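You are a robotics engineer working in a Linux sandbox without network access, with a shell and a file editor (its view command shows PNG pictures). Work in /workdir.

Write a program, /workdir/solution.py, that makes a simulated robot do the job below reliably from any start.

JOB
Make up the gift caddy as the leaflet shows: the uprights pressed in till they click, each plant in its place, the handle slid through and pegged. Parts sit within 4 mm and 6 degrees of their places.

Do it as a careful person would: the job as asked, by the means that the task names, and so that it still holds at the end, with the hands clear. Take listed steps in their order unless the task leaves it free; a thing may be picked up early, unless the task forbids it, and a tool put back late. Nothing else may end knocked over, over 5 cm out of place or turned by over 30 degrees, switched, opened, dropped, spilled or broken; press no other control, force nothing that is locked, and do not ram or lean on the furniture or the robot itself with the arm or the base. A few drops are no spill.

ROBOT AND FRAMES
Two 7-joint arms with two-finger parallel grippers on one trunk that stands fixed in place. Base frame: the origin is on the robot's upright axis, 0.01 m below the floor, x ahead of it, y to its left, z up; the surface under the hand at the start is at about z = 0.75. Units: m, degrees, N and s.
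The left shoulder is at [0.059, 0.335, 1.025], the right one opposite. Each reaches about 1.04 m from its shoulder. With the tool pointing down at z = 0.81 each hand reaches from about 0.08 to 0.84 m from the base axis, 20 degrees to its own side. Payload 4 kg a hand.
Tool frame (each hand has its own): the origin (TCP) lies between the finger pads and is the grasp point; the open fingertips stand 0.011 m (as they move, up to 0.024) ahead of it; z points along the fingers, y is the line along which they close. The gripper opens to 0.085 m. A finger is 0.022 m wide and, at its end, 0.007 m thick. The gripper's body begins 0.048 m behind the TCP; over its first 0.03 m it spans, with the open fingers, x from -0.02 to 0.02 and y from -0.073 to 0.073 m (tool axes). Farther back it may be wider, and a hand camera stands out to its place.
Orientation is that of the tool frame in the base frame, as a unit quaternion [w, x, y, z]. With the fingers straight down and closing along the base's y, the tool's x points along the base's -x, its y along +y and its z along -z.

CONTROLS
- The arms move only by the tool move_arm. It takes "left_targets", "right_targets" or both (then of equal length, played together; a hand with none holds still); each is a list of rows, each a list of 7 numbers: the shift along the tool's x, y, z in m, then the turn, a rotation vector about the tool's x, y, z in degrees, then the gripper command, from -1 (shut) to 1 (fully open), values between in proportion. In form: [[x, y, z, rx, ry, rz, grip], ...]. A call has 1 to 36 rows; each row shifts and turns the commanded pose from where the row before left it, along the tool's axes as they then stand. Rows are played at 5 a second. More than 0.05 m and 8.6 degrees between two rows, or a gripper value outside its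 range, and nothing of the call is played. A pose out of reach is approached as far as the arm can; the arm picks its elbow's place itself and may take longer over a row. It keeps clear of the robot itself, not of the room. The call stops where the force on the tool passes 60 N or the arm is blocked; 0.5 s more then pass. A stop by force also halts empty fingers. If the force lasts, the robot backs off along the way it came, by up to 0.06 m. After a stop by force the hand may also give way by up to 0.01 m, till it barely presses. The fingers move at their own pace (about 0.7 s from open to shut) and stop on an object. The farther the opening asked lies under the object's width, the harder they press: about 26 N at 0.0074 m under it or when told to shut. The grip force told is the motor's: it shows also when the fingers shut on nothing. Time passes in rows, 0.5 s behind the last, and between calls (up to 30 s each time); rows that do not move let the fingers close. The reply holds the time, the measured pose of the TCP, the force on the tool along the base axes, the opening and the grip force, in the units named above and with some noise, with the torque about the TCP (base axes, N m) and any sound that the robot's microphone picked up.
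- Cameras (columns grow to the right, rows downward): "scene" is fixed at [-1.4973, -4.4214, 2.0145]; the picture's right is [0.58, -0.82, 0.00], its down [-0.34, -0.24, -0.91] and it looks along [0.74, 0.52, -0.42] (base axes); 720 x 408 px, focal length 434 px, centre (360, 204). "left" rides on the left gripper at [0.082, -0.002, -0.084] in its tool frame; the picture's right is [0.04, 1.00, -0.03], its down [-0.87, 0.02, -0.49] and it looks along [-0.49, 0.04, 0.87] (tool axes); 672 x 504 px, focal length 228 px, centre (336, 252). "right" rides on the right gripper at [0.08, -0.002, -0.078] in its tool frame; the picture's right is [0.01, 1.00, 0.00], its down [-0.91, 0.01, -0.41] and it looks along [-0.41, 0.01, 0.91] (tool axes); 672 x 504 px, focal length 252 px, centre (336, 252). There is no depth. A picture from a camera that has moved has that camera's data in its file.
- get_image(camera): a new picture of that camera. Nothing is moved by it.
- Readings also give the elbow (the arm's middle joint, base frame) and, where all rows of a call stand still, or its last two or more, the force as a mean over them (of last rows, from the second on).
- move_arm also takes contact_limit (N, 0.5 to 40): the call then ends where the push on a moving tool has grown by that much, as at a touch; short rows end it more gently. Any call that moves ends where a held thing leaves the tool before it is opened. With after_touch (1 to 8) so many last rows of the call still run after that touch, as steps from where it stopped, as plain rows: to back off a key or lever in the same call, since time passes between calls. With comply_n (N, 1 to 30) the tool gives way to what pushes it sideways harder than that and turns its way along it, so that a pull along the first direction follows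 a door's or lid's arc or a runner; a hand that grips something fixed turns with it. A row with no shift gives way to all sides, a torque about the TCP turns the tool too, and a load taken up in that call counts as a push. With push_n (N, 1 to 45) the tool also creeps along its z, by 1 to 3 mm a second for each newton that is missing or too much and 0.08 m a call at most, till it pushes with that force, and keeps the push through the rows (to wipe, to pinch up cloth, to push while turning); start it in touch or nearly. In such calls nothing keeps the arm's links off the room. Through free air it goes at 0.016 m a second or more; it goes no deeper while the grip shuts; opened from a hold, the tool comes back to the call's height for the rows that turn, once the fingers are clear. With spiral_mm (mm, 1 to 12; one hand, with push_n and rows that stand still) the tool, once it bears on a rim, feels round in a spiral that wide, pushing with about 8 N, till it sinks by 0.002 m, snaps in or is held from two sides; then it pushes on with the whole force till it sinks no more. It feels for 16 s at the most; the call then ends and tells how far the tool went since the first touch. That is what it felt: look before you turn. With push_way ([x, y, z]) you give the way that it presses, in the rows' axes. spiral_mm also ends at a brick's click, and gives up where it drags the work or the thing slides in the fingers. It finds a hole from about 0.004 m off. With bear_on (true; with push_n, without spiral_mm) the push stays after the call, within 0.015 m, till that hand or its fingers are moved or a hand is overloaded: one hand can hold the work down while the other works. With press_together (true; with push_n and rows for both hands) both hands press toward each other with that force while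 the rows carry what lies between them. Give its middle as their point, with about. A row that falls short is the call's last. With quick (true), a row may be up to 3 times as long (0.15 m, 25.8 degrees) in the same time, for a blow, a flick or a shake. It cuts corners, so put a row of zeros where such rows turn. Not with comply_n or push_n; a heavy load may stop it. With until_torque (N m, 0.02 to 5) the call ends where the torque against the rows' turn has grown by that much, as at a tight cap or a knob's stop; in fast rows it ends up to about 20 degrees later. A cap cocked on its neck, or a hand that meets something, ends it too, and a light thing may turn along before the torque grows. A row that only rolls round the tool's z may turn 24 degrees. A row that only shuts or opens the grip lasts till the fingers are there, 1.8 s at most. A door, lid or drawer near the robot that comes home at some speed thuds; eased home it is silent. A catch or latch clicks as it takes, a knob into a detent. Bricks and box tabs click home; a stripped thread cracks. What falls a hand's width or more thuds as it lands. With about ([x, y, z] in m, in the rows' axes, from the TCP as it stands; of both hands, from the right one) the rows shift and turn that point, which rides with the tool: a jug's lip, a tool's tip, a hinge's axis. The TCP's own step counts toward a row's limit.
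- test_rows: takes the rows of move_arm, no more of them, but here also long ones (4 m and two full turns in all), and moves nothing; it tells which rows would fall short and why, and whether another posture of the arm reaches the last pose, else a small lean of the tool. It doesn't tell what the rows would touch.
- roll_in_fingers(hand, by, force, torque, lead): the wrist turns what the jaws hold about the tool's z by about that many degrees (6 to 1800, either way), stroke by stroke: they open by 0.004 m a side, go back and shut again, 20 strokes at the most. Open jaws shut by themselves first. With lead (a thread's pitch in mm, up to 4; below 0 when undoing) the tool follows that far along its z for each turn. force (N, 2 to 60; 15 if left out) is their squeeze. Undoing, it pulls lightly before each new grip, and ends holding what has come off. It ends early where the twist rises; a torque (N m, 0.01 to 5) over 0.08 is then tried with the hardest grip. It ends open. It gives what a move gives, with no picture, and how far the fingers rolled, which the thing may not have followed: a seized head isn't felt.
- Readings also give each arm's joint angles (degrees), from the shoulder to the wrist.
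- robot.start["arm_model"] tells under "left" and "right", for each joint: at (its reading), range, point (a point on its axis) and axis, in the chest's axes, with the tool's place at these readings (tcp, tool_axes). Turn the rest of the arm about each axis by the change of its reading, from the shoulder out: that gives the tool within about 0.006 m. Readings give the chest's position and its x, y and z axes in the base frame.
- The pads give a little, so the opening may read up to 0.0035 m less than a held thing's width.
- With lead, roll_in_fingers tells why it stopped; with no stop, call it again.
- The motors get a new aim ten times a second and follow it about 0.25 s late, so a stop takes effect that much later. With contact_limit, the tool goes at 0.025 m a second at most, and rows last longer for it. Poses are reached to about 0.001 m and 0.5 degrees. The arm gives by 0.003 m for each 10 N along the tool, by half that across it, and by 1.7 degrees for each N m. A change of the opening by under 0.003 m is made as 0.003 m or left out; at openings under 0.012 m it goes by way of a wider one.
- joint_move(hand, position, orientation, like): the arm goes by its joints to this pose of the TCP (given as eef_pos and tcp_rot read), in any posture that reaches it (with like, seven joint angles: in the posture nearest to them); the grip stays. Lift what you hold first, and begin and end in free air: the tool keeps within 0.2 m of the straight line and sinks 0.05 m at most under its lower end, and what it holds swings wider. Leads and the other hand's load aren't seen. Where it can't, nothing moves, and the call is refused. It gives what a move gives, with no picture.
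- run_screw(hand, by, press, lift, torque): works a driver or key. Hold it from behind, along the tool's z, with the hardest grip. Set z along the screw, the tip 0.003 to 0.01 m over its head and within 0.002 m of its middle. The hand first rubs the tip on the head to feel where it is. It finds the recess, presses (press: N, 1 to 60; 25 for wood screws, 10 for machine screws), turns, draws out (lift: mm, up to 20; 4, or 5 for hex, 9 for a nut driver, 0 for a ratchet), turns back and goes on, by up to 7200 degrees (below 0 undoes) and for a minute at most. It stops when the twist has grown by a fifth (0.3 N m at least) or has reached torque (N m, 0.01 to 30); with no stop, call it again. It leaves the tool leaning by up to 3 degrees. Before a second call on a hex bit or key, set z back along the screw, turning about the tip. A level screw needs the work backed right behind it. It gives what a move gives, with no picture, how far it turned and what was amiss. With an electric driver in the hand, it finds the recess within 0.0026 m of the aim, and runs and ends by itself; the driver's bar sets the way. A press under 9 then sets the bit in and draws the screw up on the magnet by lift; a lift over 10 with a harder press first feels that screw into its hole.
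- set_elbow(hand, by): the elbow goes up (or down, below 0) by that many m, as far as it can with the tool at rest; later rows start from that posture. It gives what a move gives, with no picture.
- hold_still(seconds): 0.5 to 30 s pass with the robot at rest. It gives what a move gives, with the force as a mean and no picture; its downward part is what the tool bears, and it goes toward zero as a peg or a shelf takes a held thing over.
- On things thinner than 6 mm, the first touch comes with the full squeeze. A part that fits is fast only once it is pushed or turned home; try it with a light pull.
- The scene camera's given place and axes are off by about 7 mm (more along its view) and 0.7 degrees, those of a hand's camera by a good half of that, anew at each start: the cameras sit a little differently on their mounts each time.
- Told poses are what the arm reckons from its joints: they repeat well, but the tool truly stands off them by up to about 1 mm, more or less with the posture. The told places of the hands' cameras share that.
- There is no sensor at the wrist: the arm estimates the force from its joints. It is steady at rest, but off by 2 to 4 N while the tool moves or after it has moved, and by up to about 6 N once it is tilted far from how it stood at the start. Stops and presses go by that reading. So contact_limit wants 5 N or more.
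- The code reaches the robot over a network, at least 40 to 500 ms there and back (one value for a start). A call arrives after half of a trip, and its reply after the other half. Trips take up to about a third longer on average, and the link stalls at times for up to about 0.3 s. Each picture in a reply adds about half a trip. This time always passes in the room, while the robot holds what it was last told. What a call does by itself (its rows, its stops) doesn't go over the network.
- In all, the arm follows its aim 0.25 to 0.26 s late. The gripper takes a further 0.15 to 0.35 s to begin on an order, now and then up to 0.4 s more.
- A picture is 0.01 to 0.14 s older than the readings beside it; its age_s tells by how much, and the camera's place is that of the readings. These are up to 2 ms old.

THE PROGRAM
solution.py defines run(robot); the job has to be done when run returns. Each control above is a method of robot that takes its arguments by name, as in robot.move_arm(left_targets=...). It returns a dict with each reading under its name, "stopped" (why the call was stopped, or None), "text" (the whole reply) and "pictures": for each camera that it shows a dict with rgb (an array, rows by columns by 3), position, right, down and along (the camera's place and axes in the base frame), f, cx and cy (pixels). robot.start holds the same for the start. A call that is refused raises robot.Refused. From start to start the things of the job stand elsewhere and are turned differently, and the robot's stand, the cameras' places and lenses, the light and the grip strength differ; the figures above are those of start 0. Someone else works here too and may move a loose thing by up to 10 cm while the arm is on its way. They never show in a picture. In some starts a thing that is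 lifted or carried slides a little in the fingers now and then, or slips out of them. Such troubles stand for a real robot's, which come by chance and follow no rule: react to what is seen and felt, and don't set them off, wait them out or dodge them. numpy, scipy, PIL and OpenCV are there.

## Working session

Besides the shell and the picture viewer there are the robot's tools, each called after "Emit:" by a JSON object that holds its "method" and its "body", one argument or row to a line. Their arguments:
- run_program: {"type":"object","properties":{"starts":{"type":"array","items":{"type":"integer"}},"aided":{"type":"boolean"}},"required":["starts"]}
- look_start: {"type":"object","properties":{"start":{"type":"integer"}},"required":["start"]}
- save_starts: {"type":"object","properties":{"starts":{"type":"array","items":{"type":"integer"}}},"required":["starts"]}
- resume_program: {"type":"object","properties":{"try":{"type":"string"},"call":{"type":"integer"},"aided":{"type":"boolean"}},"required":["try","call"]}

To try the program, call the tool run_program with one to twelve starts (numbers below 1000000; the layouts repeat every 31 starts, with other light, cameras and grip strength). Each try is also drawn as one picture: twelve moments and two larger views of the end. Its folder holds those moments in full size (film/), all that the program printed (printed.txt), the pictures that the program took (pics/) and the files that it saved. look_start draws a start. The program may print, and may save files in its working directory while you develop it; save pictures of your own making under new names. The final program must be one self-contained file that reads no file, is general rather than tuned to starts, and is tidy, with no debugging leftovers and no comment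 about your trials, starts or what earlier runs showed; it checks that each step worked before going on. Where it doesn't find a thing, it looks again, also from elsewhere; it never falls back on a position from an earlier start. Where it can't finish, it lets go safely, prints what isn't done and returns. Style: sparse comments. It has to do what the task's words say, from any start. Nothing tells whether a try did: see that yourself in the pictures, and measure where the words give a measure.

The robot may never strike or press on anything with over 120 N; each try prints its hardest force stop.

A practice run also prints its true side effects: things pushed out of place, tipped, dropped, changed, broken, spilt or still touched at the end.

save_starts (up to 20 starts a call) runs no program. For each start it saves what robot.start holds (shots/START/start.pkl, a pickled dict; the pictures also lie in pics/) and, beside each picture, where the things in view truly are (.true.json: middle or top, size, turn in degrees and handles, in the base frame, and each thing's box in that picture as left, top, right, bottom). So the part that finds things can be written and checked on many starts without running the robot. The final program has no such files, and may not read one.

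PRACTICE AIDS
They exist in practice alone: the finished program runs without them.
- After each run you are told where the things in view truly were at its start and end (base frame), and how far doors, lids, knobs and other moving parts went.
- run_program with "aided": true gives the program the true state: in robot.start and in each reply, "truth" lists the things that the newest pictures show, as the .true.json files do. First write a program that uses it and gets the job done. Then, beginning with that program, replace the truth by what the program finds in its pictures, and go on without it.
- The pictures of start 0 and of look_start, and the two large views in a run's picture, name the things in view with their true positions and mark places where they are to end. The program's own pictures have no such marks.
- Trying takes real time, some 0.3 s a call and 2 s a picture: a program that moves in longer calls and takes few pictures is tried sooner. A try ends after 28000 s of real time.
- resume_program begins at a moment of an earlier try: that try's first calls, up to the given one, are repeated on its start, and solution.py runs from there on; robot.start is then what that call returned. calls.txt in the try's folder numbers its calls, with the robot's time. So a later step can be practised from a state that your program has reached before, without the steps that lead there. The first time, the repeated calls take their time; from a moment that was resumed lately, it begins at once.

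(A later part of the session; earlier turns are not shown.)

Emit:
{"method": "run_program", "body": {
  "starts": [82,52,53,54,86,87,88,89,90,61,78,80],
  "aided": true
}}

```text
start 82: the program ran to its end; ended at 1250 s after 581 calls; force stops 0; side effects: none; picture: runs/052_start82/film.png
truly, at the start (base frame, m): plant caddy middle [0.693, -0.198, 0.772], turned -167.0 degrees; mini heather middle [0.762, 0.195, 0.825], turned -24.0 degrees; mini cyclamen middle [0.653, 0.261, 0.813], turned -44.0 degrees; mini heather middle [0.555, 0.225, 0.822], turned 81.0 degrees; mini heather middle [0.61, 0.149, 0.822], turned -85.0 degrees; mini cyclamen middle [0.765, 0.021, 0.813], turned -122.0 degrees; mini heather middle [0.678, 0.005, 0.825], turned -21.0 degrees; handle peg middle [0.804, -0.435, 0.773], turned -4.0 degrees; handle peg middle [0.574, -0.461, 0.773], turned 23.0 degrees; handle bar middle [0.518, -0.092, 0.761], turned 86.0 degrees; handle upright middle [0.699, -0.412, 0.856], turned 69.0 degrees; handle upright middle [0.673, -0.478, 0.856], turned 69.0 degrees; parts holder middle [0.669, -0.488, 0.764], turned -111.0 degrees
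truly, at the end (base frame, m): plant caddy middle [0.693, -0.197, 0.772], turned -167.0 degrees; mini heather middle [0.753, -0.136, 0.832], turned -70.0 degrees; mini cyclamen middle [0.681, -0.15, 0.82], turned -74.0 degrees; mini heather middle [0.612, -0.168, 0.829], turned -23.0 degrees; mini heather middle [0.775, -0.227, 0.829], turned -116.0 degrees; mini cyclamen middle [0.703, -0.243, 0.82], turned -134.0 degrees; mini heather middle [0.632, -0.259, 0.832], turned 53.0 degrees; handle peg middle [0.832, -0.165, 0.933], turned 39.0 degrees; handle bar middle [0.692, -0.197, 0.928], turned -167.0 degrees; handle upright middle [0.812, -0.17, 0.858], turned 13.0 degrees; handle upright middle [0.574, -0.225, 0.858], turned 13.0 degrees
truly, parts that move: card punnet right inner wall turns from 90 (shut) to 0 (open) degrees: -0 at the start, -0 to -0 on the way, -0 at the end; card punnet right front ear turns from 90 (shut) to 0 (open) degrees: 0 at the start, 0 to 0 on the way, 0 at the end; card punnet right wall top turns from 90 (shut) to 0 (open) degrees: -0 at the start, -0 to -0 on the way, -0 at the end; card punnet right outer wall turns from 90 (shut) to 0 (open) degrees: 0 at the start, 0 to 0 on the way, 0 at the end
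Setback: the red cyclamen slipped out of the fingers
The gift caddy is made up.

start 52: the program ran to its end; ended at 1026 s after 521 calls; force stops 0; side effects: none; picture: runs/052_start52/film.png
truly, at the start (base frame, m): plant caddy middle [0.584, -0.165, 0.764], turned 112.0 degrees; mini heather middle [0.581, 0.168, 0.814], turned -169.0 degrees; mini cyclamen middle [0.415, 0.059, 0.803], turned 23.0 degrees; mini heather middle [0.585, 0.069, 0.811], turned 5.0 degrees; mini heather middle [0.548, 0.284, 0.811], turned -98.0 degrees; mini cyclamen middle [0.686, 0.136, 0.803], turned -132.0 degrees; mini heather middle [0.465, 0.141, 0.814], turned -73.0 degrees; handle peg middle [0.664, -0.475, 0.766], turned 132.0 degrees; handle peg middle [0.588, -0.59, 0.766], turned 81.0 degrees; handle bar middle [0.41, -0.173, 0.754], turned -83.0 degrees; handle upright middle [0.574, -0.358, 0.843], turned 92.0 degrees; handle upright middle [0.577, -0.424, 0.843], turned 92.0 degrees; leaflet middle [0.86, -0.02, 0.887], turned -85.0 degrees; parts holder middle [0.577, -0.434, 0.757], turned -88.0 degrees
truly, at the end (base frame, m): plant caddy middle [0.584, -0.165, 0.764], turned 112.0 degrees; mini heather middle [0.517, -0.118, 0.82], turned -157.0 degrees; mini cyclamen middle [0.625, -0.149, 0.809], turned -14.0 degrees; mini heather middle [0.601, -0.084, 0.818], turned 41.0 degrees; mini heather middle [0.567, -0.247, 0.818], turned 163.0 degrees; mini cyclamen middle [0.544, -0.182, 0.809], turned -160.0 degrees; mini heather middle [0.649, -0.215, 0.82], turned -151.0 degrees; handle peg middle [0.534, -0.041, 0.915], turned -131.0 degrees; handle peg middle [0.633, -0.291, 0.915], turned 119.0 degrees; handle bar middle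 [0.584, -0.166, 0.91], turned -68.0 degrees; handle upright middle [0.626, -0.272, 0.845], turned 112.0 degrees; handle upright middle [0.542, -0.059, 0.845], turned 112.0 degrees; baby pumpkin middle [0.426, 0.661, 0.763], turned 115.0 degrees; card punnet right inner wall middle [0.515, 0.735, 0.745], turned to -0.0 degrees (shut 90.0, open 0.0); card punnet right wall top middle [0.513, 0.764, 0.745], turned to -0.0 degrees (shut 90.0, open 0.0); card punnet right outer wall middle [0.512, 0.794, 0.745], turned to 0.0 degrees (shut 90.0, open 0.0)
truly, parts that move: card punnet right inner wall turns from 90 (shut) to 0 (open) degrees: -0 at the start, -0 to -0 on the way, -0 at the end; card punnet right wall top turns from 90 (shut) to 0 (open) degrees: -0 at the start, -0 to -0 on the way, -0 at the end; card punnet right front ear turns from 90 (shut) to 0 (open) degrees: 0 at the start, 0 to 0 on the way, 0 at the end; card punnet right outer wall turns from 90 (shut) to 0 (open) degrees: 0 at the start, 0 to 0 on the way, 0 at the end; card punnet front wall turns from 90 (shut) to 0 (open) degrees: -0 at the start, -0 to -0 on the way, -0 at the end
The gift caddy is made up.

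start 53: the program ran to its end; ended at 855 s after 493 calls; force stops 0; side effects: none; picture: runs/052_start53/film.png
truly, at the start (base frame, m): plant caddy middle [0.576, -0.186, 0.762], turned -83.0 degrees; mini heather middle [0.439, 0.226, 0.81], turned -104.0 degrees; mini cyclamen middle [0.463, 0.038, 0.799], turned 122.0 degrees; mini heather middle [0.67, 0.029, 0.807], turned -134.0 degrees; mini heather middle [0.492, 0.104, 0.807], turned -72.0 degrees; mini cyclamen middle [0.563, 0.22, 0.799], turned 73.0 degrees; mini heather middle [0.591, 0.146, 0.81], turned 179.0 degrees; handle peg middle [0.495, -0.592, 0.763], turned -39.0 degrees; handle peg middle [0.409, -0.436, 0.763], turned 12.0 degrees; handle bar middle [0.432, -0.237, 0.752], turned 87.0 degrees; handle upright middle [0.572, -0.358, 0.837], turned 93.0 degrees; handle upright middle [0.575, -0.421, 0.837], turned 93.0 degrees; parts holder middle [0.576, -0.431, 0.755], turned -87.0 degrees
truly, at the end (base frame, m): plant caddy middle [0.576, -0.186, 0.762], turned -83.0 degrees; mini heather middle [0.628, -0.246, 0.816], turned 158.0 degrees; mini cyclamen middle [0.62, -0.182, 0.805], turned 94.0 degrees; mini heather middle [0.541, -0.257, 0.813], turned 173.0 degrees; mini heather middle [0.611, -0.116, 0.813], turned -108.0 degrees; mini cyclamen middle [0.533, -0.192, 0.805], turned 79.0 degrees; mini heather middle [0.526, -0.125, 0.816], turned -174.0 degrees; handle peg middle [0.592, -0.313, 0.906], turned -3.0 degrees; handle peg middle [0.561, -0.057, 0.906], turned 108.0 degrees; handle bar middle [0.576, -0.185, 0.902], turned 97.0 degrees; handle upright middle [0.589, -0.295, 0.84], turned 97.0 degrees; handle upright middle [0.564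, -0.077, 0.84], turned 97.0 degrees; card punnet right front ear middle [0.402, 0.753, 0.744], turned to 0.0 degrees (shut 90.0, open 0.0); card punnet right wall top middle [0.483, 0.723, 0.744], turned to -0.0 degrees (shut 90.0, open 0.0); card punnet right outer wall middle [0.481, 0.753, 0.744], turned to 0.0 degrees (shut 90.0, open 0.0); card punnet right inner wall middle [0.485, 0.694, 0.744], turned to -0.0 degrees (shut 90.0, open 0.0)
truly, parts that move: card punnet right front ear turns from 90 (shut) to 0 (open) degrees: 0 at the start, 0 to 0 on the way, 0 at the end; card punnet front wall turns from 90 (shut) to 0 (open) degrees: -0 at the start, -0 to -0 on the way, -0 at the end; card punnet right inner wall turns from 90 (shut) to 0 (open) degrees: -0 at the start, -0 to -0 on the way, -0 at the end; card punnet right wall top turns from 90 (shut) to 0 (open) degrees: -0 at the start, -0 to -0 on the way, -0 at the end; card punnet right outer wall turns from 90 (shut) to 0 (open) degrees: 0 at the start, 0 to 0 on the way, 0 at the end
The gift caddy is made up.

start 54: the program ran to its end; ended at 836 s after 491 calls; force stops 0; side effects: none; picture: runs/052_start54/film.png
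truly, at the start (base frame, m): plant caddy middle [0.629, -0.107, 0.753], turned -97.0 degrees; mini heather middle [0.549, 0.205, 0.805], turned 97.0 degrees; mini cyclamen middle [0.423, 0.117, 0.794], turned 172.0 degrees; mini heather middle [0.509, 0.096, 0.802], turned -103.0 degrees; mini heather middle [0.72, 0.237, 0.802], turned -81.0 degrees; mini cyclamen middle [0.582, 0.345, 0.794], turned 175.0 degrees; mini heather middle [0.622, 0.091, 0.805], turned 71.0 degrees; handle peg middle [0.497, -0.488, 0.754], turned -38.0 degrees; handle peg middle [0.511, -0.265, 0.754], turned -43.0 degrees; handle bar middle [0.434, -0.207, 0.742], turned -94.0 degrees; handle upright middle [0.587, -0.347, 0.836], turned 122.0 degrees; handle upright middle [0.623, -0.405, 0.836], turned 122.0 degrees; parts holder middle [0.629, -0.414, 0.745], turned -58.0 degrees
truly, at the end (base frame, m): plant caddy middle [0.629, -0.107, 0.753], turned -97.0 degrees; mini heather middle [0.668, -0.184, 0.812], turned 16.0 degrees; mini cyclamen middle [0.676, -0.113, 0.8], turned 135.0 degrees; mini heather middle [0.683, -0.041, 0.809], turned -152.0 degrees; mini heather middle [0.574, -0.175, 0.809], turned -119.0 degrees; mini cyclamen middle [0.584, -0.1, 0.8], turned 134.0 degrees; mini heather middle [0.591, -0.03, 0.812], turned 49.0 degrees; handle peg middle [0.646, 0.032, 0.911], turned -45.0 degrees; handle peg middle [0.611, -0.248, 0.911], turned -50.0 degrees; handle bar middle [0.629, -0.107, 0.906], turned -97.0 degrees; handle upright middle [0.644, 0.012, 0.838], turned 83.0 degrees; handle upright middle [0.614, -0.226, 0.838], turned 83.0 degrees; baby pumpkin middle [0.492, 0.748, 0.75], turned 60.0 degrees; corner cap middle [0.483, -1.004, 0.847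], turned -91.0 degrees
truly, parts that move: card punnet right inner wall turns from 90 (shut) to 0 (open) degrees: -0 at the start, -0 to -0 on the way, -0 at the end; card punnet right wall top turns from 90 (shut) to 0 (open) degrees: -0 at the start, -0 to -0 on the way, -0 at the end
The gift caddy is made up.

start 86: the program ran to its end; ended at 1010 s after 531 calls; force stops 0; side effects: none; picture: runs/052_start86/film.png
truly, at the start (base frame, m): plant caddy middle [0.649, -0.201, 0.749], turned 87.0 degrees; mini heather middle [0.687, 0.216, 0.796], turned -120.0 degrees; mini cyclamen middle [0.48, 0.106, 0.786], turned 47.0 degrees; mini heather middle [0.72, 0.025, 0.793], turned 179.0 degrees; mini heather middle [0.587, 0.182, 0.793], turned 179.0 degrees; mini cyclamen middle [0.568, 0.045, 0.786], turned -35.0 degrees; mini heather middle [0.516, 0.192, 0.796], turned -176.0 degrees; handle peg middle [0.784, -0.391, 0.751], turned 99.0 degrees; handle peg middle [0.479, -0.37, 0.751], turned -57.0 degrees; handle bar middle [0.475, -0.165, 0.74], turned -118.0 degrees; handle upright middle [0.563, -0.384, 0.823], turned 97.0 degrees; handle upright middle [0.57, -0.444, 0.823], turned 96.0 degrees; parts holder middle [0.571, -0.454, 0.743], turned -84.0 degrees
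truly, at the end (base frame, m): plant caddy middle [0.649, -0.209, 0.749], turned 87.0 degrees; mini heather middle [0.611, -0.142, 0.801], turned -110.0 degrees; mini cyclamen middle [0.608, -0.205, 0.791], turned -2.0 degrees; mini heather middle [0.694, -0.146, 0.799], turned -139.0 degrees; mini heather middle [0.603, -0.271, 0.799], turned 122.0 degrees; mini cyclamen middle [0.691, -0.212, 0.791], turned -69.0 degrees; mini heather middle [0.688, -0.276, 0.801], turned 76.0 degrees; handle peg middle [0.656, -0.083, 0.889], turned 1.0 degrees; handle bar middle [0.649, -0.208, 0.885], turned -93.0 degrees; handle upright middle [0.655, -0.103, 0.825], turned 87.0 degrees; handle upright middle [0.643, -0.315, 0.825], turned 87.0 degrees; corner cap middle [0.393, -1.053, 0.854], turned -97.0 degrees; baby pumpkin middle [0.538, 0.656, 0.749], turned 54.0 degrees
truly, parts that move: card punnet right inner wall turns from 90 (shut) to 0 (open) degrees: -0 at the start, -0 to -0 on the way, -0 at the end; card punnet right wall top turns from 90 (shut) to 0 (open) degrees: -0 at the start, -0 to -0 on the way, -0 at the end
The gift caddy is made up.

start 87: the program ran to its end; ended at 1098 s after 623 calls; force stops 0; side effects: none; picture: runs/052_start87/film.png
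truly, at the start (base frame, m): plant caddy middle [0.721, -0.22, 0.762], turned 99.0 degrees; mini heather middle [0.592, 0.166, 0.814], turned 179.0 degrees; mini cyclamen middle [0.6, 0.077, 0.802], turned -20.0 degrees; mini heather middle [0.586, -0.02, 0.811], turned 124.0 degrees; mini heather middle [0.766, 0.068, 0.811], turned -128.0 degrees; mini cyclamen middle [0.757, 0.173, 0.802], turned 150.0 degrees; mini heather middle [0.595, 0.253, 0.814], turned -64.0 degrees; handle peg middle [0.533, -0.571, 0.764], turned -172.0 degrees; handle peg middle [0.504, -0.315, 0.764], turned 83.0 degrees; handle bar middle [0.477, -0.151, 0.752], turned -96.0 degrees; handle upright middle [0.698, -0.438, 0.843], turned 88.0 degrees; handle upright middle [0.695, -0.506, 0.843], turned 88.0 degrees; parts holder middle [0.694, -0.517, 0.755], turned -92.0 degrees
truly, at the end (base frame, m): plant caddy middle [0.721, -0.22, 0.762], turned 99.0 degrees; mini heather middle [0.777, -0.282, 0.82], turned 68.0 degrees; mini cyclamen middle [0.764, -0.213, 0.809], turned -33.0 degrees; mini heather middle [0.755, -0.142, 0.817], turned 90.0 degrees; mini heather middle [0.688, -0.297, 0.817], turned -177.0 degrees; mini cyclamen middle [0.674, -0.228, 0.809], turned 95.0 degrees; mini heather middle [0.664, -0.157, 0.82], turned -82.0 degrees; handle peg middle [0.699, -0.081, 0.918], turned 108.0 degrees; handle bar middle [0.721, -0.218, 0.913], turned -81.0 degrees; handle upright middle [0.74, -0.336, 0.846], turned 99.0 degrees; handle upright middle [0.702, -0.103, 0.846], turned 99.0 degrees
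truly, parts that move: card punnet right front ear turns from 90 (shut) to 0 (open) degrees: 0 at the start, 0 to 0 on the way, 0 at the end; card punnet right inner wall turns from 90 (shut) to 0 (open) degrees: -0 at the start, -0 to -0 on the way, -0 at the end; card punnet right outer wall turns from 90 (shut) to 0 (open) degrees: 0 at the start, 0 to 0 on the way, 0 at the end
The gift caddy is made up.

start 88: the program ran to its end; ended at 1522 s after 724 calls; force stops 0; side effects: none; picture: runs/052_start88/film.png
truly, at the start (base frame, m): plant caddy middle [0.669, -0.233, 0.761], turned -96.0 degrees; mini heather middle [0.57, 0.067, 0.81], turned 70.0 degrees; mini cyclamen middle [0.487, -0.12, 0.8], turned -22.0 degrees; mini heather middle [0.654, 0.098, 0.807], turned -28.0 degrees; mini heather middle [0.646, 0.226, 0.807], turned 4.0 degrees; mini cyclamen middle [0.522, 0.233, 0.8], turned 23.0 degrees; mini heather middle [0.715, -0.036, 0.81], turned 135.0 degrees; handle peg middle [0.387, -0.419, 0.763], turned 166.0 degrees; handle peg middle [0.461, -0.269, 0.763], turned -38.0 degrees; handle bar middle [0.425, -0.184, 0.751], turned -88.0 degrees; handle upright middle [0.697, -0.497, 0.839], turned 30.0 degrees; handle upright middle [0.64, -0.529, 0.839], turned 30.0 degrees; parts holder middle [0.632, -0.534, 0.754], turned -150.0 degrees
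truly, at the end (base frame, m): plant caddy middle [0.669, -0.233, 0.761], turned -96.0 degrees; mini heather middle [0.705, -0.304, 0.816], turned 19.0 degrees; mini cyclamen middle [0.712, -0.237, 0.806], turned -74.0 degrees; mini heather middle [0.617, -0.296, 0.813], turned -78.0 degrees; mini heather middle [0.721, -0.171, 0.813], turned 12.0 degrees; mini cyclamen middle [0.624, -0.229, 0.806], turned 62.0 degrees; mini heather middle [0.633, -0.162, 0.816], turned 145.0 degrees; handle peg middle [0.683, -0.103, 0.909], turned 145.0 degrees; handle bar middle [0.669, -0.234, 0.905], turned -96.0 degrees; handle upright middle [0.681, -0.122, 0.841], turned 84.0 degrees; handle upright middle [0.657, -0.345, 0.841], turned 84.0 degrees; card punnet right front ear middle [0.531, 0.763, 0.743], turned to 0.0 degrees (shut 90.0, open 0.0)
truly, parts that move: card punnet right front ear turns from 90 (shut) to 0 (open) degrees: 0 at the start, 0 to 0 on the way, 0 at the end; card punnet right inner wall turns from 90 (shut) to 0 (open) degrees: -0 at the start, -0 to -0 on the way, -0 at the end; card punnet right wall top turns from 90 (shut) to 0 (open) degrees: -0 at the start, -0 to -0 on the way, -0 at the end; card punnet right outer wall turns from 90 (shut) to 0 (open) degrees: 0 at the start, 0 to 0 on the way, 0 at the end; card punnet right back ear turns from 90 (shut) to 0 (open) degrees: -0 at the start, -0 to -0 on the way, -0 at the end
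Setback: the red cyclamen slipped out of the fingers
The gift caddy is made up.

start 89: the program ran to its end; ended at 1389 s after 751 calls; force stops 0; side effects: none; picture: runs/052_start89/film.png
truly, at the start (base frame, m): plant caddy middle [0.708, -0.22, 0.769], turned 153.0 degrees; mini heather middle [0.677, 0.096, 0.819], turned -121.0 degrees; mini cyclamen middle [0.785, 0.195, 0.808], turned -79.0 degrees; mini heather middle [0.565, 0.114, 0.816], turned 101.0 degrees; mini heather middle [0.664, -0.027, 0.816], turned 79.0 degrees; mini cyclamen middle [0.623, 0.232, 0.808], turned 87.0 degrees; mini heather middle [0.543, 0.024, 0.819], turned 19.0 degrees; handle peg middle [0.865, -0.413, 0.77], turned 1.0 degrees; handle peg middle [0.52, -0.619, 0.77], turned -64.0 degrees; handle bar middle [0.515, -0.301, 0.758], turned -89.0 degrees; handle upright middle [0.647, -0.444, 0.848], turned 92.0 degrees; handle upright middle [0.649, -0.51, 0.848], turned 91.0 degrees; parts holder middle [0.649, -0.52, 0.761], turned -88.0 degrees
truly, at the end (base frame, m): plant caddy middle [0.709, -0.22, 0.769], turned 153.0 degrees; mini heather middle [0.79, -0.211, 0.825], turned -163.0 degrees; mini cyclamen middle [0.729, -0.18, 0.814], turned -74.0 degrees; mini heather middle [0.751, -0.292, 0.822], turned 64.0 degrees; mini heather middle [0.667, -0.15, 0.822], turned 130.0 degrees; mini cyclamen middle [0.688, -0.259, 0.814], turned 88.0 degrees; mini heather middle [0.625, -0.23, 0.825], turned 3.0 degrees; handle peg middle [0.587, -0.16, 0.921], turned -17.0 degrees; handle bar middle [0.709, -0.221, 0.916], turned -27.0 degrees; handle upright middle [0.812, -0.272, 0.851], turned 153.0 degrees; handle upright middle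 [0.605, -0.169, 0.851], turned 153.0 degrees
truly, parts that move: card punnet right front ear turns from 90 (shut) to 0 (open) degrees: 0 at the start, 0 to 0 on the way, 0 at the end; card punnet right inner wall turns from 90 (shut) to 0 (open) degrees: -0 at the start, -0 to -0 on the way, -0 at the end; card punnet right wall top turns from 90 (shut) to 0 (open) degrees: -0 at the start, -0 to -0 on the way, -0 at the end
Setback: the red cyclamen slipped out of the fingers
Setback: the red cyclamen slipped out of the fingers
Setback: the red cyclamen didn't hold
Setback: the handle slipped out of the fingers
The gift caddy is made up.

start 90: the program ran to its end; ended at 1068 s after 528 calls; force stops 0; side effects: none; picture: runs/052_start90/film.png
truly, at the start (base frame, m): plant caddy middle [0.709, -0.258, 0.76], turned -96.0 degrees; mini heather middle [0.731, 0.008, 0.812], turned -3.0 degrees; mini cyclamen middle [0.498, 0.041, 0.801], turned -101.0 degrees; mini heather middle [0.585, -0.076, 0.809], turned -40.0 degrees; mini heather middle [0.514, 0.154, 0.809], turned -68.0 degrees; mini cyclamen middle [0.57, 0.021, 0.801], turned -58.0 degrees; mini heather middle [0.67, 0.13, 0.812], turned -20.0 degrees; handle peg middle [0.452, -0.353, 0.761], turned 159.0 degrees; handle peg middle [0.692, -0.729, 0.761], turned 11.0 degrees; handle bar middle [0.552, -0.303, 0.749], turned -87.0 degrees; handle upright middle [0.609, -0.495, 0.842], turned 113.0 degrees; handle upright middle [0.636, -0.559, 0.842], turned 113.0 degrees; parts holder middle [0.64, -0.568, 0.752], turned -67.0 degrees
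truly, at the end (base frame, m): plant caddy middle [0.709, -0.258, 0.76], turned -96.0 degrees; mini heather middle [0.749, -0.333, 0.818], turned -69.0 degrees; mini cyclamen middle [0.757, -0.262, 0.807], turned -122.0 degrees; mini heather middle [0.764, -0.19, 0.815], turned -75.0 degrees; mini heather middle [0.656, -0.326, 0.815], turned -134.0 degrees; mini cyclamen middle [0.664, -0.253, 0.807], turned -78.0 degrees; mini heather middle [0.671, -0.181, 0.818], turned -13.0 degrees; handle peg middle [0.695, -0.397, 0.918], turned 93.0 degrees; handle peg middle [0.723, -0.116, 0.918], turned 81.0 degrees; handle bar middle [0.709, -0.257, 0.913], turned -96.0 degrees; handle upright middle [0.698, -0.377, 0.844], turned 84.0 degrees; handle upright middle [0.721, -0.138, 0.844], turned 85.0 degrees
truly, parts that move: card punnet right inner wall turns from 90 (shut) to 0 (open) degrees: -0 at the start, -0 to -0 on the way, -0 at the end; card punnet right wall top turns from 90 (shut) to 0 (open) degrees: -0 at the start, -0 to -0 on the way, -0 at the end; card punnet right outer wall turns from 90 (shut) to 0 (open) degrees: 0 at the start, 0 to 0 on the way, 0 at the end
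The gift caddy is made up.

start 61: the program ran to its end; ended at 999 s after 493 calls; force stops 0; side effects: none; picture: runs/052_start61/film.png
truly, at the start (base frame, m): plant caddy middle [0.576, -0.034, 0.75], turned -90.0 degrees; mini heather middle [0.64, 0.339, 0.8], turned 53.0 degrees; mini cyclamen middle [0.374, 0.164, 0.789], turned -2.0 degrees; mini heather middle [0.53, 0.148, 0.797], turned -48.0 degrees; mini heather middle [0.42, 0.416, 0.797], turned -143.0 degrees; mini cyclamen middle [0.433, 0.279, 0.789], turned -4.0 degrees; mini heather middle [0.521, 0.272, 0.8], turned -103.0 degrees; handle peg middle [0.647, -0.198, 0.752], turned -74.0 degrees; handle peg middle [0.427, -0.149, 0.752], turned -10.0 degrees; handle bar middle [0.462, 0.049, 0.74], turned -92.0 degrees; handle upright middle [0.521, -0.305, 0.829], turned 104.0 degrees; handle upright middle [0.536, -0.369, 0.829], turned -75.0 degrees; parts holder middle [0.539, -0.378, 0.743], turned -76.0 degrees
truly, at the end (base frame, m): plant caddy middle [0.576, -0.034, 0.75], turned -91.0 degrees; mini heather middle [0.619, -0.103, 0.806], turned 52.0 degrees; mini cyclamen middle [0.62, -0.034, 0.795], turned -33.0 degrees; mini heather middle [0.623, 0.033, 0.803], turned -48.0 degrees; mini heather middle [0.531, -0.103, 0.803], turned -98.0 degrees; mini cyclamen middle [0.531, -0.032, 0.795], turned -64.0 degrees; mini heather middle [0.533, 0.034, 0.806], turned -150.0 degrees; handle peg middle [0.575, -0.167, 0.9], turned -90.0 degrees; handle peg middle [0.578, 0.1, 0.9], turned 19.0 degrees; handle bar middle [0.576, -0.034, 0.896], turned -91.0 degrees; handle upright middle [0.577, 0.079, 0.831], turned 90.0 degrees; handle upright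 middle [0.575, -0.148, 0.831], turned -91.0 degrees; baby pumpkin middle [0.414, 0.8, 0.749], turned 19.0 degrees; corner cap middle [0.516, -0.945, 0.849], turned -87.0 degrees; card punnet right inner wall middle [0.482, 0.864, 0.732], turned to -0.0 degrees (shut 90.0, open 0.0)
truly, parts that move: card punnet right inner wall turns from 90 (shut) to 0 (open) degrees: -0 at the start, -0 to -0 on the way, -0 at the end; card punnet right front ear turns from 90 (shut) to 0 (open) degrees: 0 at the start, 0 to 0 on the way, 0 at the end
The gift caddy is made up.

start 78: the program ran to its end; ended at 979 s after 509 calls; force stops 0; side effects: none; picture: runs/052_start78/film.png
truly, at the start (base frame, m): plant caddy middle [0.634, -0.137, 0.757], turned -102.0 degrees; mini heather middle [0.721, 0.253, 0.808], turned 37.0 degrees; mini cyclamen middle [0.822, 0.11, 0.797], turned 165.0 degrees; mini heather middle [0.465, 0.287, 0.805], turned 156.0 degrees; mini heather middle [0.488, -0.004, 0.805], turned -93.0 degrees; mini cyclamen middle [0.563, 0.268, 0.797], turned 51.0 degrees; mini heather middle [0.619, 0.092, 0.808], turned -138.0 degrees; handle peg middle [0.405, -0.434, 0.758], turned -89.0 degrees; handle peg middle [0.748, -0.285, 0.758], turned -43.0 degrees; handle bar middle [0.463, -0.217, 0.746], turned 78.0 degrees; handle upright middle [0.591, -0.323, 0.838], turned 67.0 degrees; handle upright middle [0.564, -0.386, 0.838], turned 67.0 degrees; parts holder middle [0.56, -0.395, 0.749], turned -113.0 degrees; leaflet middle [0.921, -0.205, 0.859], turned -98.0 degrees
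truly, at the end (base frame, m): plant caddy middle [0.634, -0.137, 0.757], turned -102.0 degrees; mini heather middle [0.603, -0.058, 0.815], turned 10.0 degrees; mini cyclamen middle [0.591, -0.127, 0.803], turned 77.0 degrees; mini heather middle [0.575, -0.196, 0.812], turned 75.0 degrees; mini heather middle [0.692, -0.076, 0.812], turned -137.0 degrees; mini cyclamen middle [0.677, -0.146, 0.803], turned 55.0 degrees; mini heather middle [0.663, -0.216, 0.815], turned 105.0 degrees; handle peg middle [0.605, -0.272, 0.913], turned -101.0 degrees; handle peg middle [0.663, 0.0, 0.913], turned -24.0 degrees; handle bar middle [0.634, -0.136, 0.908], turned -102.0 degrees; handle upright middle [0.658, -0.021, 0.84], turned 78.0 degrees; handle upright middle [0.61, -0.252, 0.84], turned 78.0 degrees; corner cap middle [0.437, -1.03, 0.849], turned -95.0 degrees
truly, parts that move: card punnet right inner wall turns from 90 (shut) to 0 (open) degrees: -0 at the start, -0 to -0 on the way, -0 at the end; card punnet right outer wall turns from 90 (shut) to 0 (open) degrees: 0 at the start, 0 to 0 on the way, 0 at the end
The gift caddy is made up.

start 80: the program ran to its end; ended at 828 s after 488 calls; force stops 0; side effects: none; picture: runs/052_start80/film.png
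truly, at the start (base frame, m): plant caddy middle [0.613, -0.173, 0.752], turned -78.0 degrees; mini heather middle [0.678, 0.143, 0.799], turned -118.0 degrees; mini cyclamen middle [0.498, 0.221, 0.789], turned 86.0 degrees; mini heather middle [0.619, 0.06, 0.796], turned -5.0 degrees; mini heather middle [0.461, -0.005, 0.796], turned -107.0 degrees; mini cyclamen middle [0.608, 0.275, 0.789], turned 71.0 degrees; mini heather middle [0.563, -0.002, 0.799], turned 60.0 degrees; handle peg middle [0.665, -0.605, 0.753], turned 41.0 degrees; handle peg middle [0.442, -0.401, 0.753], turned -160.0 degrees; handle bar middle [0.429, -0.223, 0.742], turned 91.0 degrees; handle upright middle [0.533, -0.398, 0.826], turned 88.0 degrees; handle upright middle [0.531, -0.46, 0.826], turned -95.0 degrees; parts holder middle [0.531, -0.47, 0.745], turned -92.0 degrees
truly, at the end (base frame, m): plant caddy middle [0.615, -0.173, 0.752], turned -78.0 degrees; mini heather middle [0.558, -0.118, 0.805], turned -77.0 degrees; mini cyclamen middle [0.658, -0.164, 0.794], turned 55.0 degrees; mini heather middle [0.644, -0.099, 0.802], turned 6.0 degrees; mini heather middle [0.587, -0.246, 0.802], turned -141.0 degrees; mini cyclamen middle [0.574, -0.182, 0.794], turned -8.0 degrees; mini heather middle [0.671, -0.227, 0.805], turned 12.0 degrees; handle peg middle [0.641, -0.297, 0.894], turned 98.0 degrees; handle peg middle [0.589, -0.047, 0.894], turned -73.0 degrees; handle bar middle [0.615, -0.172, 0.89], turned 102.0 degrees; handle upright middle [0.637, -0.279, 0.828], turned 102.0 degrees; handle upright middle [0.593, -0.067, 0.828], turned -78.0 degrees; card punnet right front ear middle [0.531, 0.785, 0.734], turned to 0.0 degrees (shut 90.0, open 0.0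)
truly, parts that move: card punnet right inner wall turns from 90 (shut) to 0 (open) degrees: -0 at the start, -0 to -0 on the way, -0 at the end; card punnet right front ear turns from 90 (shut) to 0 (open) degrees: 0 at the start, 0 to 0 on the way, 0 at the end
The gift caddy is made up.
```

```bash
cd /workdir/dev && ls; ls /workdir /workdir/runs | tail -80; cat final.py; timeout 500 python verify.py 052
```

```text
ba.py
bak
build.sh
debug.py
draw.py
e1.py
e10.py
e11.py
e12.py
e13.py
e2.py
e3.py
e4.py
e5.py
e6.py
e7.py
e8.py
e9.py
ed.py
endview.py
fake.py
fall.py
final.py
load.py
m2.py
meas.py
mont.py
moved.py
p1_geom.py
p2_vision.py
p2b_parts.py
p3_arm.py
p4_scene.py
p5_plan.py
p6_job.py
par.sh
pegstat.py
show.py
slipstat.py
t1.py
t_20.py
t_28.py
t_51.py
t_a.py
t_all.py
t_b.py
t_bench.py
t_cad.py
t_cal.py
t_cl.py
t_cl2.py
t_clut.py
t_col.py
t_find.py
t_find2.py
t_fing.py
t_fing2.py
t_fing3.py
t_hops.py
t_lie.py
t_lie2.py
t_low.py
t_low0.py
t_low1.py
t_low2.py
t_low3.py
t_m.py
t_m2.py
t_m3.py
t_m4.py
t_m5.py
t_m6.py
t_m7.py
t_mask.py
t_pd.py
t_peg.py
t_plan.py
t_plant.py
t_pot.py
t_px.py
t_px2.py
t_q.py
t_reg.py
t_route.py
t_scene.py
t_seq.py
t_sh.py
t_sh2.py
t_sh3.py
t_sh4.py
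t_sh5.py
t_sift.py
t_slice.py
t_stray.py
t_van.py
t_ve.py
t_why.py
tab.py
tab.txt
tl.py
two.sh
verify.py
x_base.py
x_hops.py
x_peek.py
x_slide.py
039_start41
040_start36
040_start41
041_start41
041_start44
041_start45
041_start62
041_start65
041_start68
041_start69
041_start70
041_start71
041_start74
041_start78
041_start79
042_start78
043_start78
044_start78
045_start78
046_start69
046_start72
046_start73
046_start75
046_start76
046_start77
046_start80
046_start81
046_start93
046_start94
046_start95
046_start96
047_start100
047_start101
047_start102
047_start103
047_start104
047_start105
047_start106
047_start107
047_start108
047_start97
047_start98
047_start99
048_start109
048_start110
049_start20
049_start21
049_start22
049_start23
049_start24
049_start25
049_start26
049_start27
049_start28
049_start29
049_start30
050_start20
050_start28
050_start55
050_start59
051_start20
051_start28
051_start51
051_start56
051_start57
051_start58
051_start59
051_start60
052_start52
052_start53
052_start54
052_start61
052_start78
052_start80
052_start82
052_start86
052_start87
052_start88
052_start89
052_start90
import ast, re, collections
src = ''.join(open(f'/workdir/dev/{p}.py').read() for p in 'p1_geom p2_vision p2b_parts p3_arm p4_scene p5_plan p6_job'.split())
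src = src.replace('def note(*words):\n    pass\n\n\n', '')
src = ''.join(l for l in src.splitlines(True) if not l.lstrip().startswith('note('))
tree = ast.parse(src)
open('/workdir/solution.py', 'w').write(src)
words = collections.Counter(re.findall(r'\w+', re.sub(r'""".*?"""', '', src, flags=re.S)))
defs = {n.name for n in ast.walk(tree) if isinstance(n, (ast.FunctionDef, ast.ClassDef))}
defs |= {n.id for n in ast.walk(tree) if isinstance(n, ast.Name) and isinstance(n.ctx, ast.Store)}
defs |= {a.asname or a.name for n in ast.walk(tree) if isinstance(n, (ast.Import, ast.ImportFrom)) for a in n.names}
print('once:', [d for d in defs if words[d] < 2])
loads = {n.attr for n in ast.walk(tree) if isinstance(n, ast.Attribute) and isinstance(n.ctx, ast.Load)}
print('attrs never read:', {n.attr for n in ast.walk(tree) if isinstance(n, ast.Attribute) and isinstance(n.ctx, ast.Store)} - loads)
for f in ast.walk(tree):
    if isinstance(f, ast.FunctionDef):
        st = {n.id for n in ast.walk(f) if isinstance(n, ast.Name) and isinstance(n.ctx, ast.Store)} | {a.arg for a in f.args.args}
        ld = {n.id for n in ast.walk(f) if isinstance(n, ast.Name) and isinstance(n.ctx, ast.Load)}
        if st - ld - {'_', 'self'}: print('unused in', f.name, st - ld - {'_', 'self'})
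L = src.splitlines()
print(len(L), 'lines; long:', [(i + 1, len(l)) for i, l in enumerate(L) if len(l) > 140])
print([l.strip() for l in L if re.search(r'\b(truth|open\(|pickle|note\()', l)])
052_start52 pla xy3.5 z0.6 t0 | upr xy1.2 z0.2 t0 | bar xy1.0 z1.6 t0 | peg xy1.8 z1.6 t0
052_start53 pla xy2.0 z0.7 t0 | upr xy1.4 z1.4 t0 | bar xy1.0 z0.7 t0 | peg xy1.2 z1.4 t0
052_start54 pla xy2.0 z0.7 t0 | upr xy0.5 z0.4 t0 | bar xy0.0 z1.7 t0 | peg xy1.2 z1.9 t0
052_start61 pla xy1.7 z0.3 t0 | upr xy1.2 z1.2 t0 | bar xy0.0 z0.0 t0 | peg xy1.4 z1.0 t0
052_start78 pla xy2.1 z0.7 t0 | upr xy1.1 z0.0 t0 | bar xy1.0 z1.0 t0 | peg xy1.0 z1.1 t0
052_start80 pla xy2.2 z0.7 t0 | upr xy0.6 z0.7 t0 | bar xy1.0 z0.5 t0 | peg xy1.5 z1.2 t0
052_start82 pla xy2.1 z0.4 t0 | upr xy0.7 z0.4 t0 | bar xy1.0 z0.9 t0 | peg xy2.0 z1.2 t0
052_start86 pla xy1.9 z0.7 t0 | upr xy0.5 z1.6 t0 | bar xy1.0 z0.3 t0 | peg xy1.6 z0.9 t0
052_start87 pla xy2.4 z0.3 t0 | upr xy1.1 z1.0 t0 | bar xy2.0 z1.0 t0 | peg xy2.3 z1.1 t0
052_start88 pla xy1.6 z0.7 t0 | upr xy1.0 z1.1 t0 | bar xy1.0 z0.4 t0 | peg xy1.4 z1.3 t0
052_start89 pla xy2.2 z0.4 t0 | upr xy1.8 z1.2 t0 | bar xy1.0 z1.3 t0 | peg xy1.9 z1.3 t0
052_start90 pla xy2.0 z0.3 t0 | upr xy1.7 z0.4 t0 | bar xy1.0 z0.7 t0 | peg xy1.7 z0.9 t0
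```

```bash
cd /workdir/dev && mkdir -p bak/final2 && cp p*.py bak/final2/ && python final.py && cp ../solution.py bak/final2/ && cd .. && python -c "import solution; print(solution.run)"
```

```text
once: ['__add__']
attrs never read: set()
2240 lines; long: [(1445, 142)]
[]
<function run at 0x7f392148f9c0>
```

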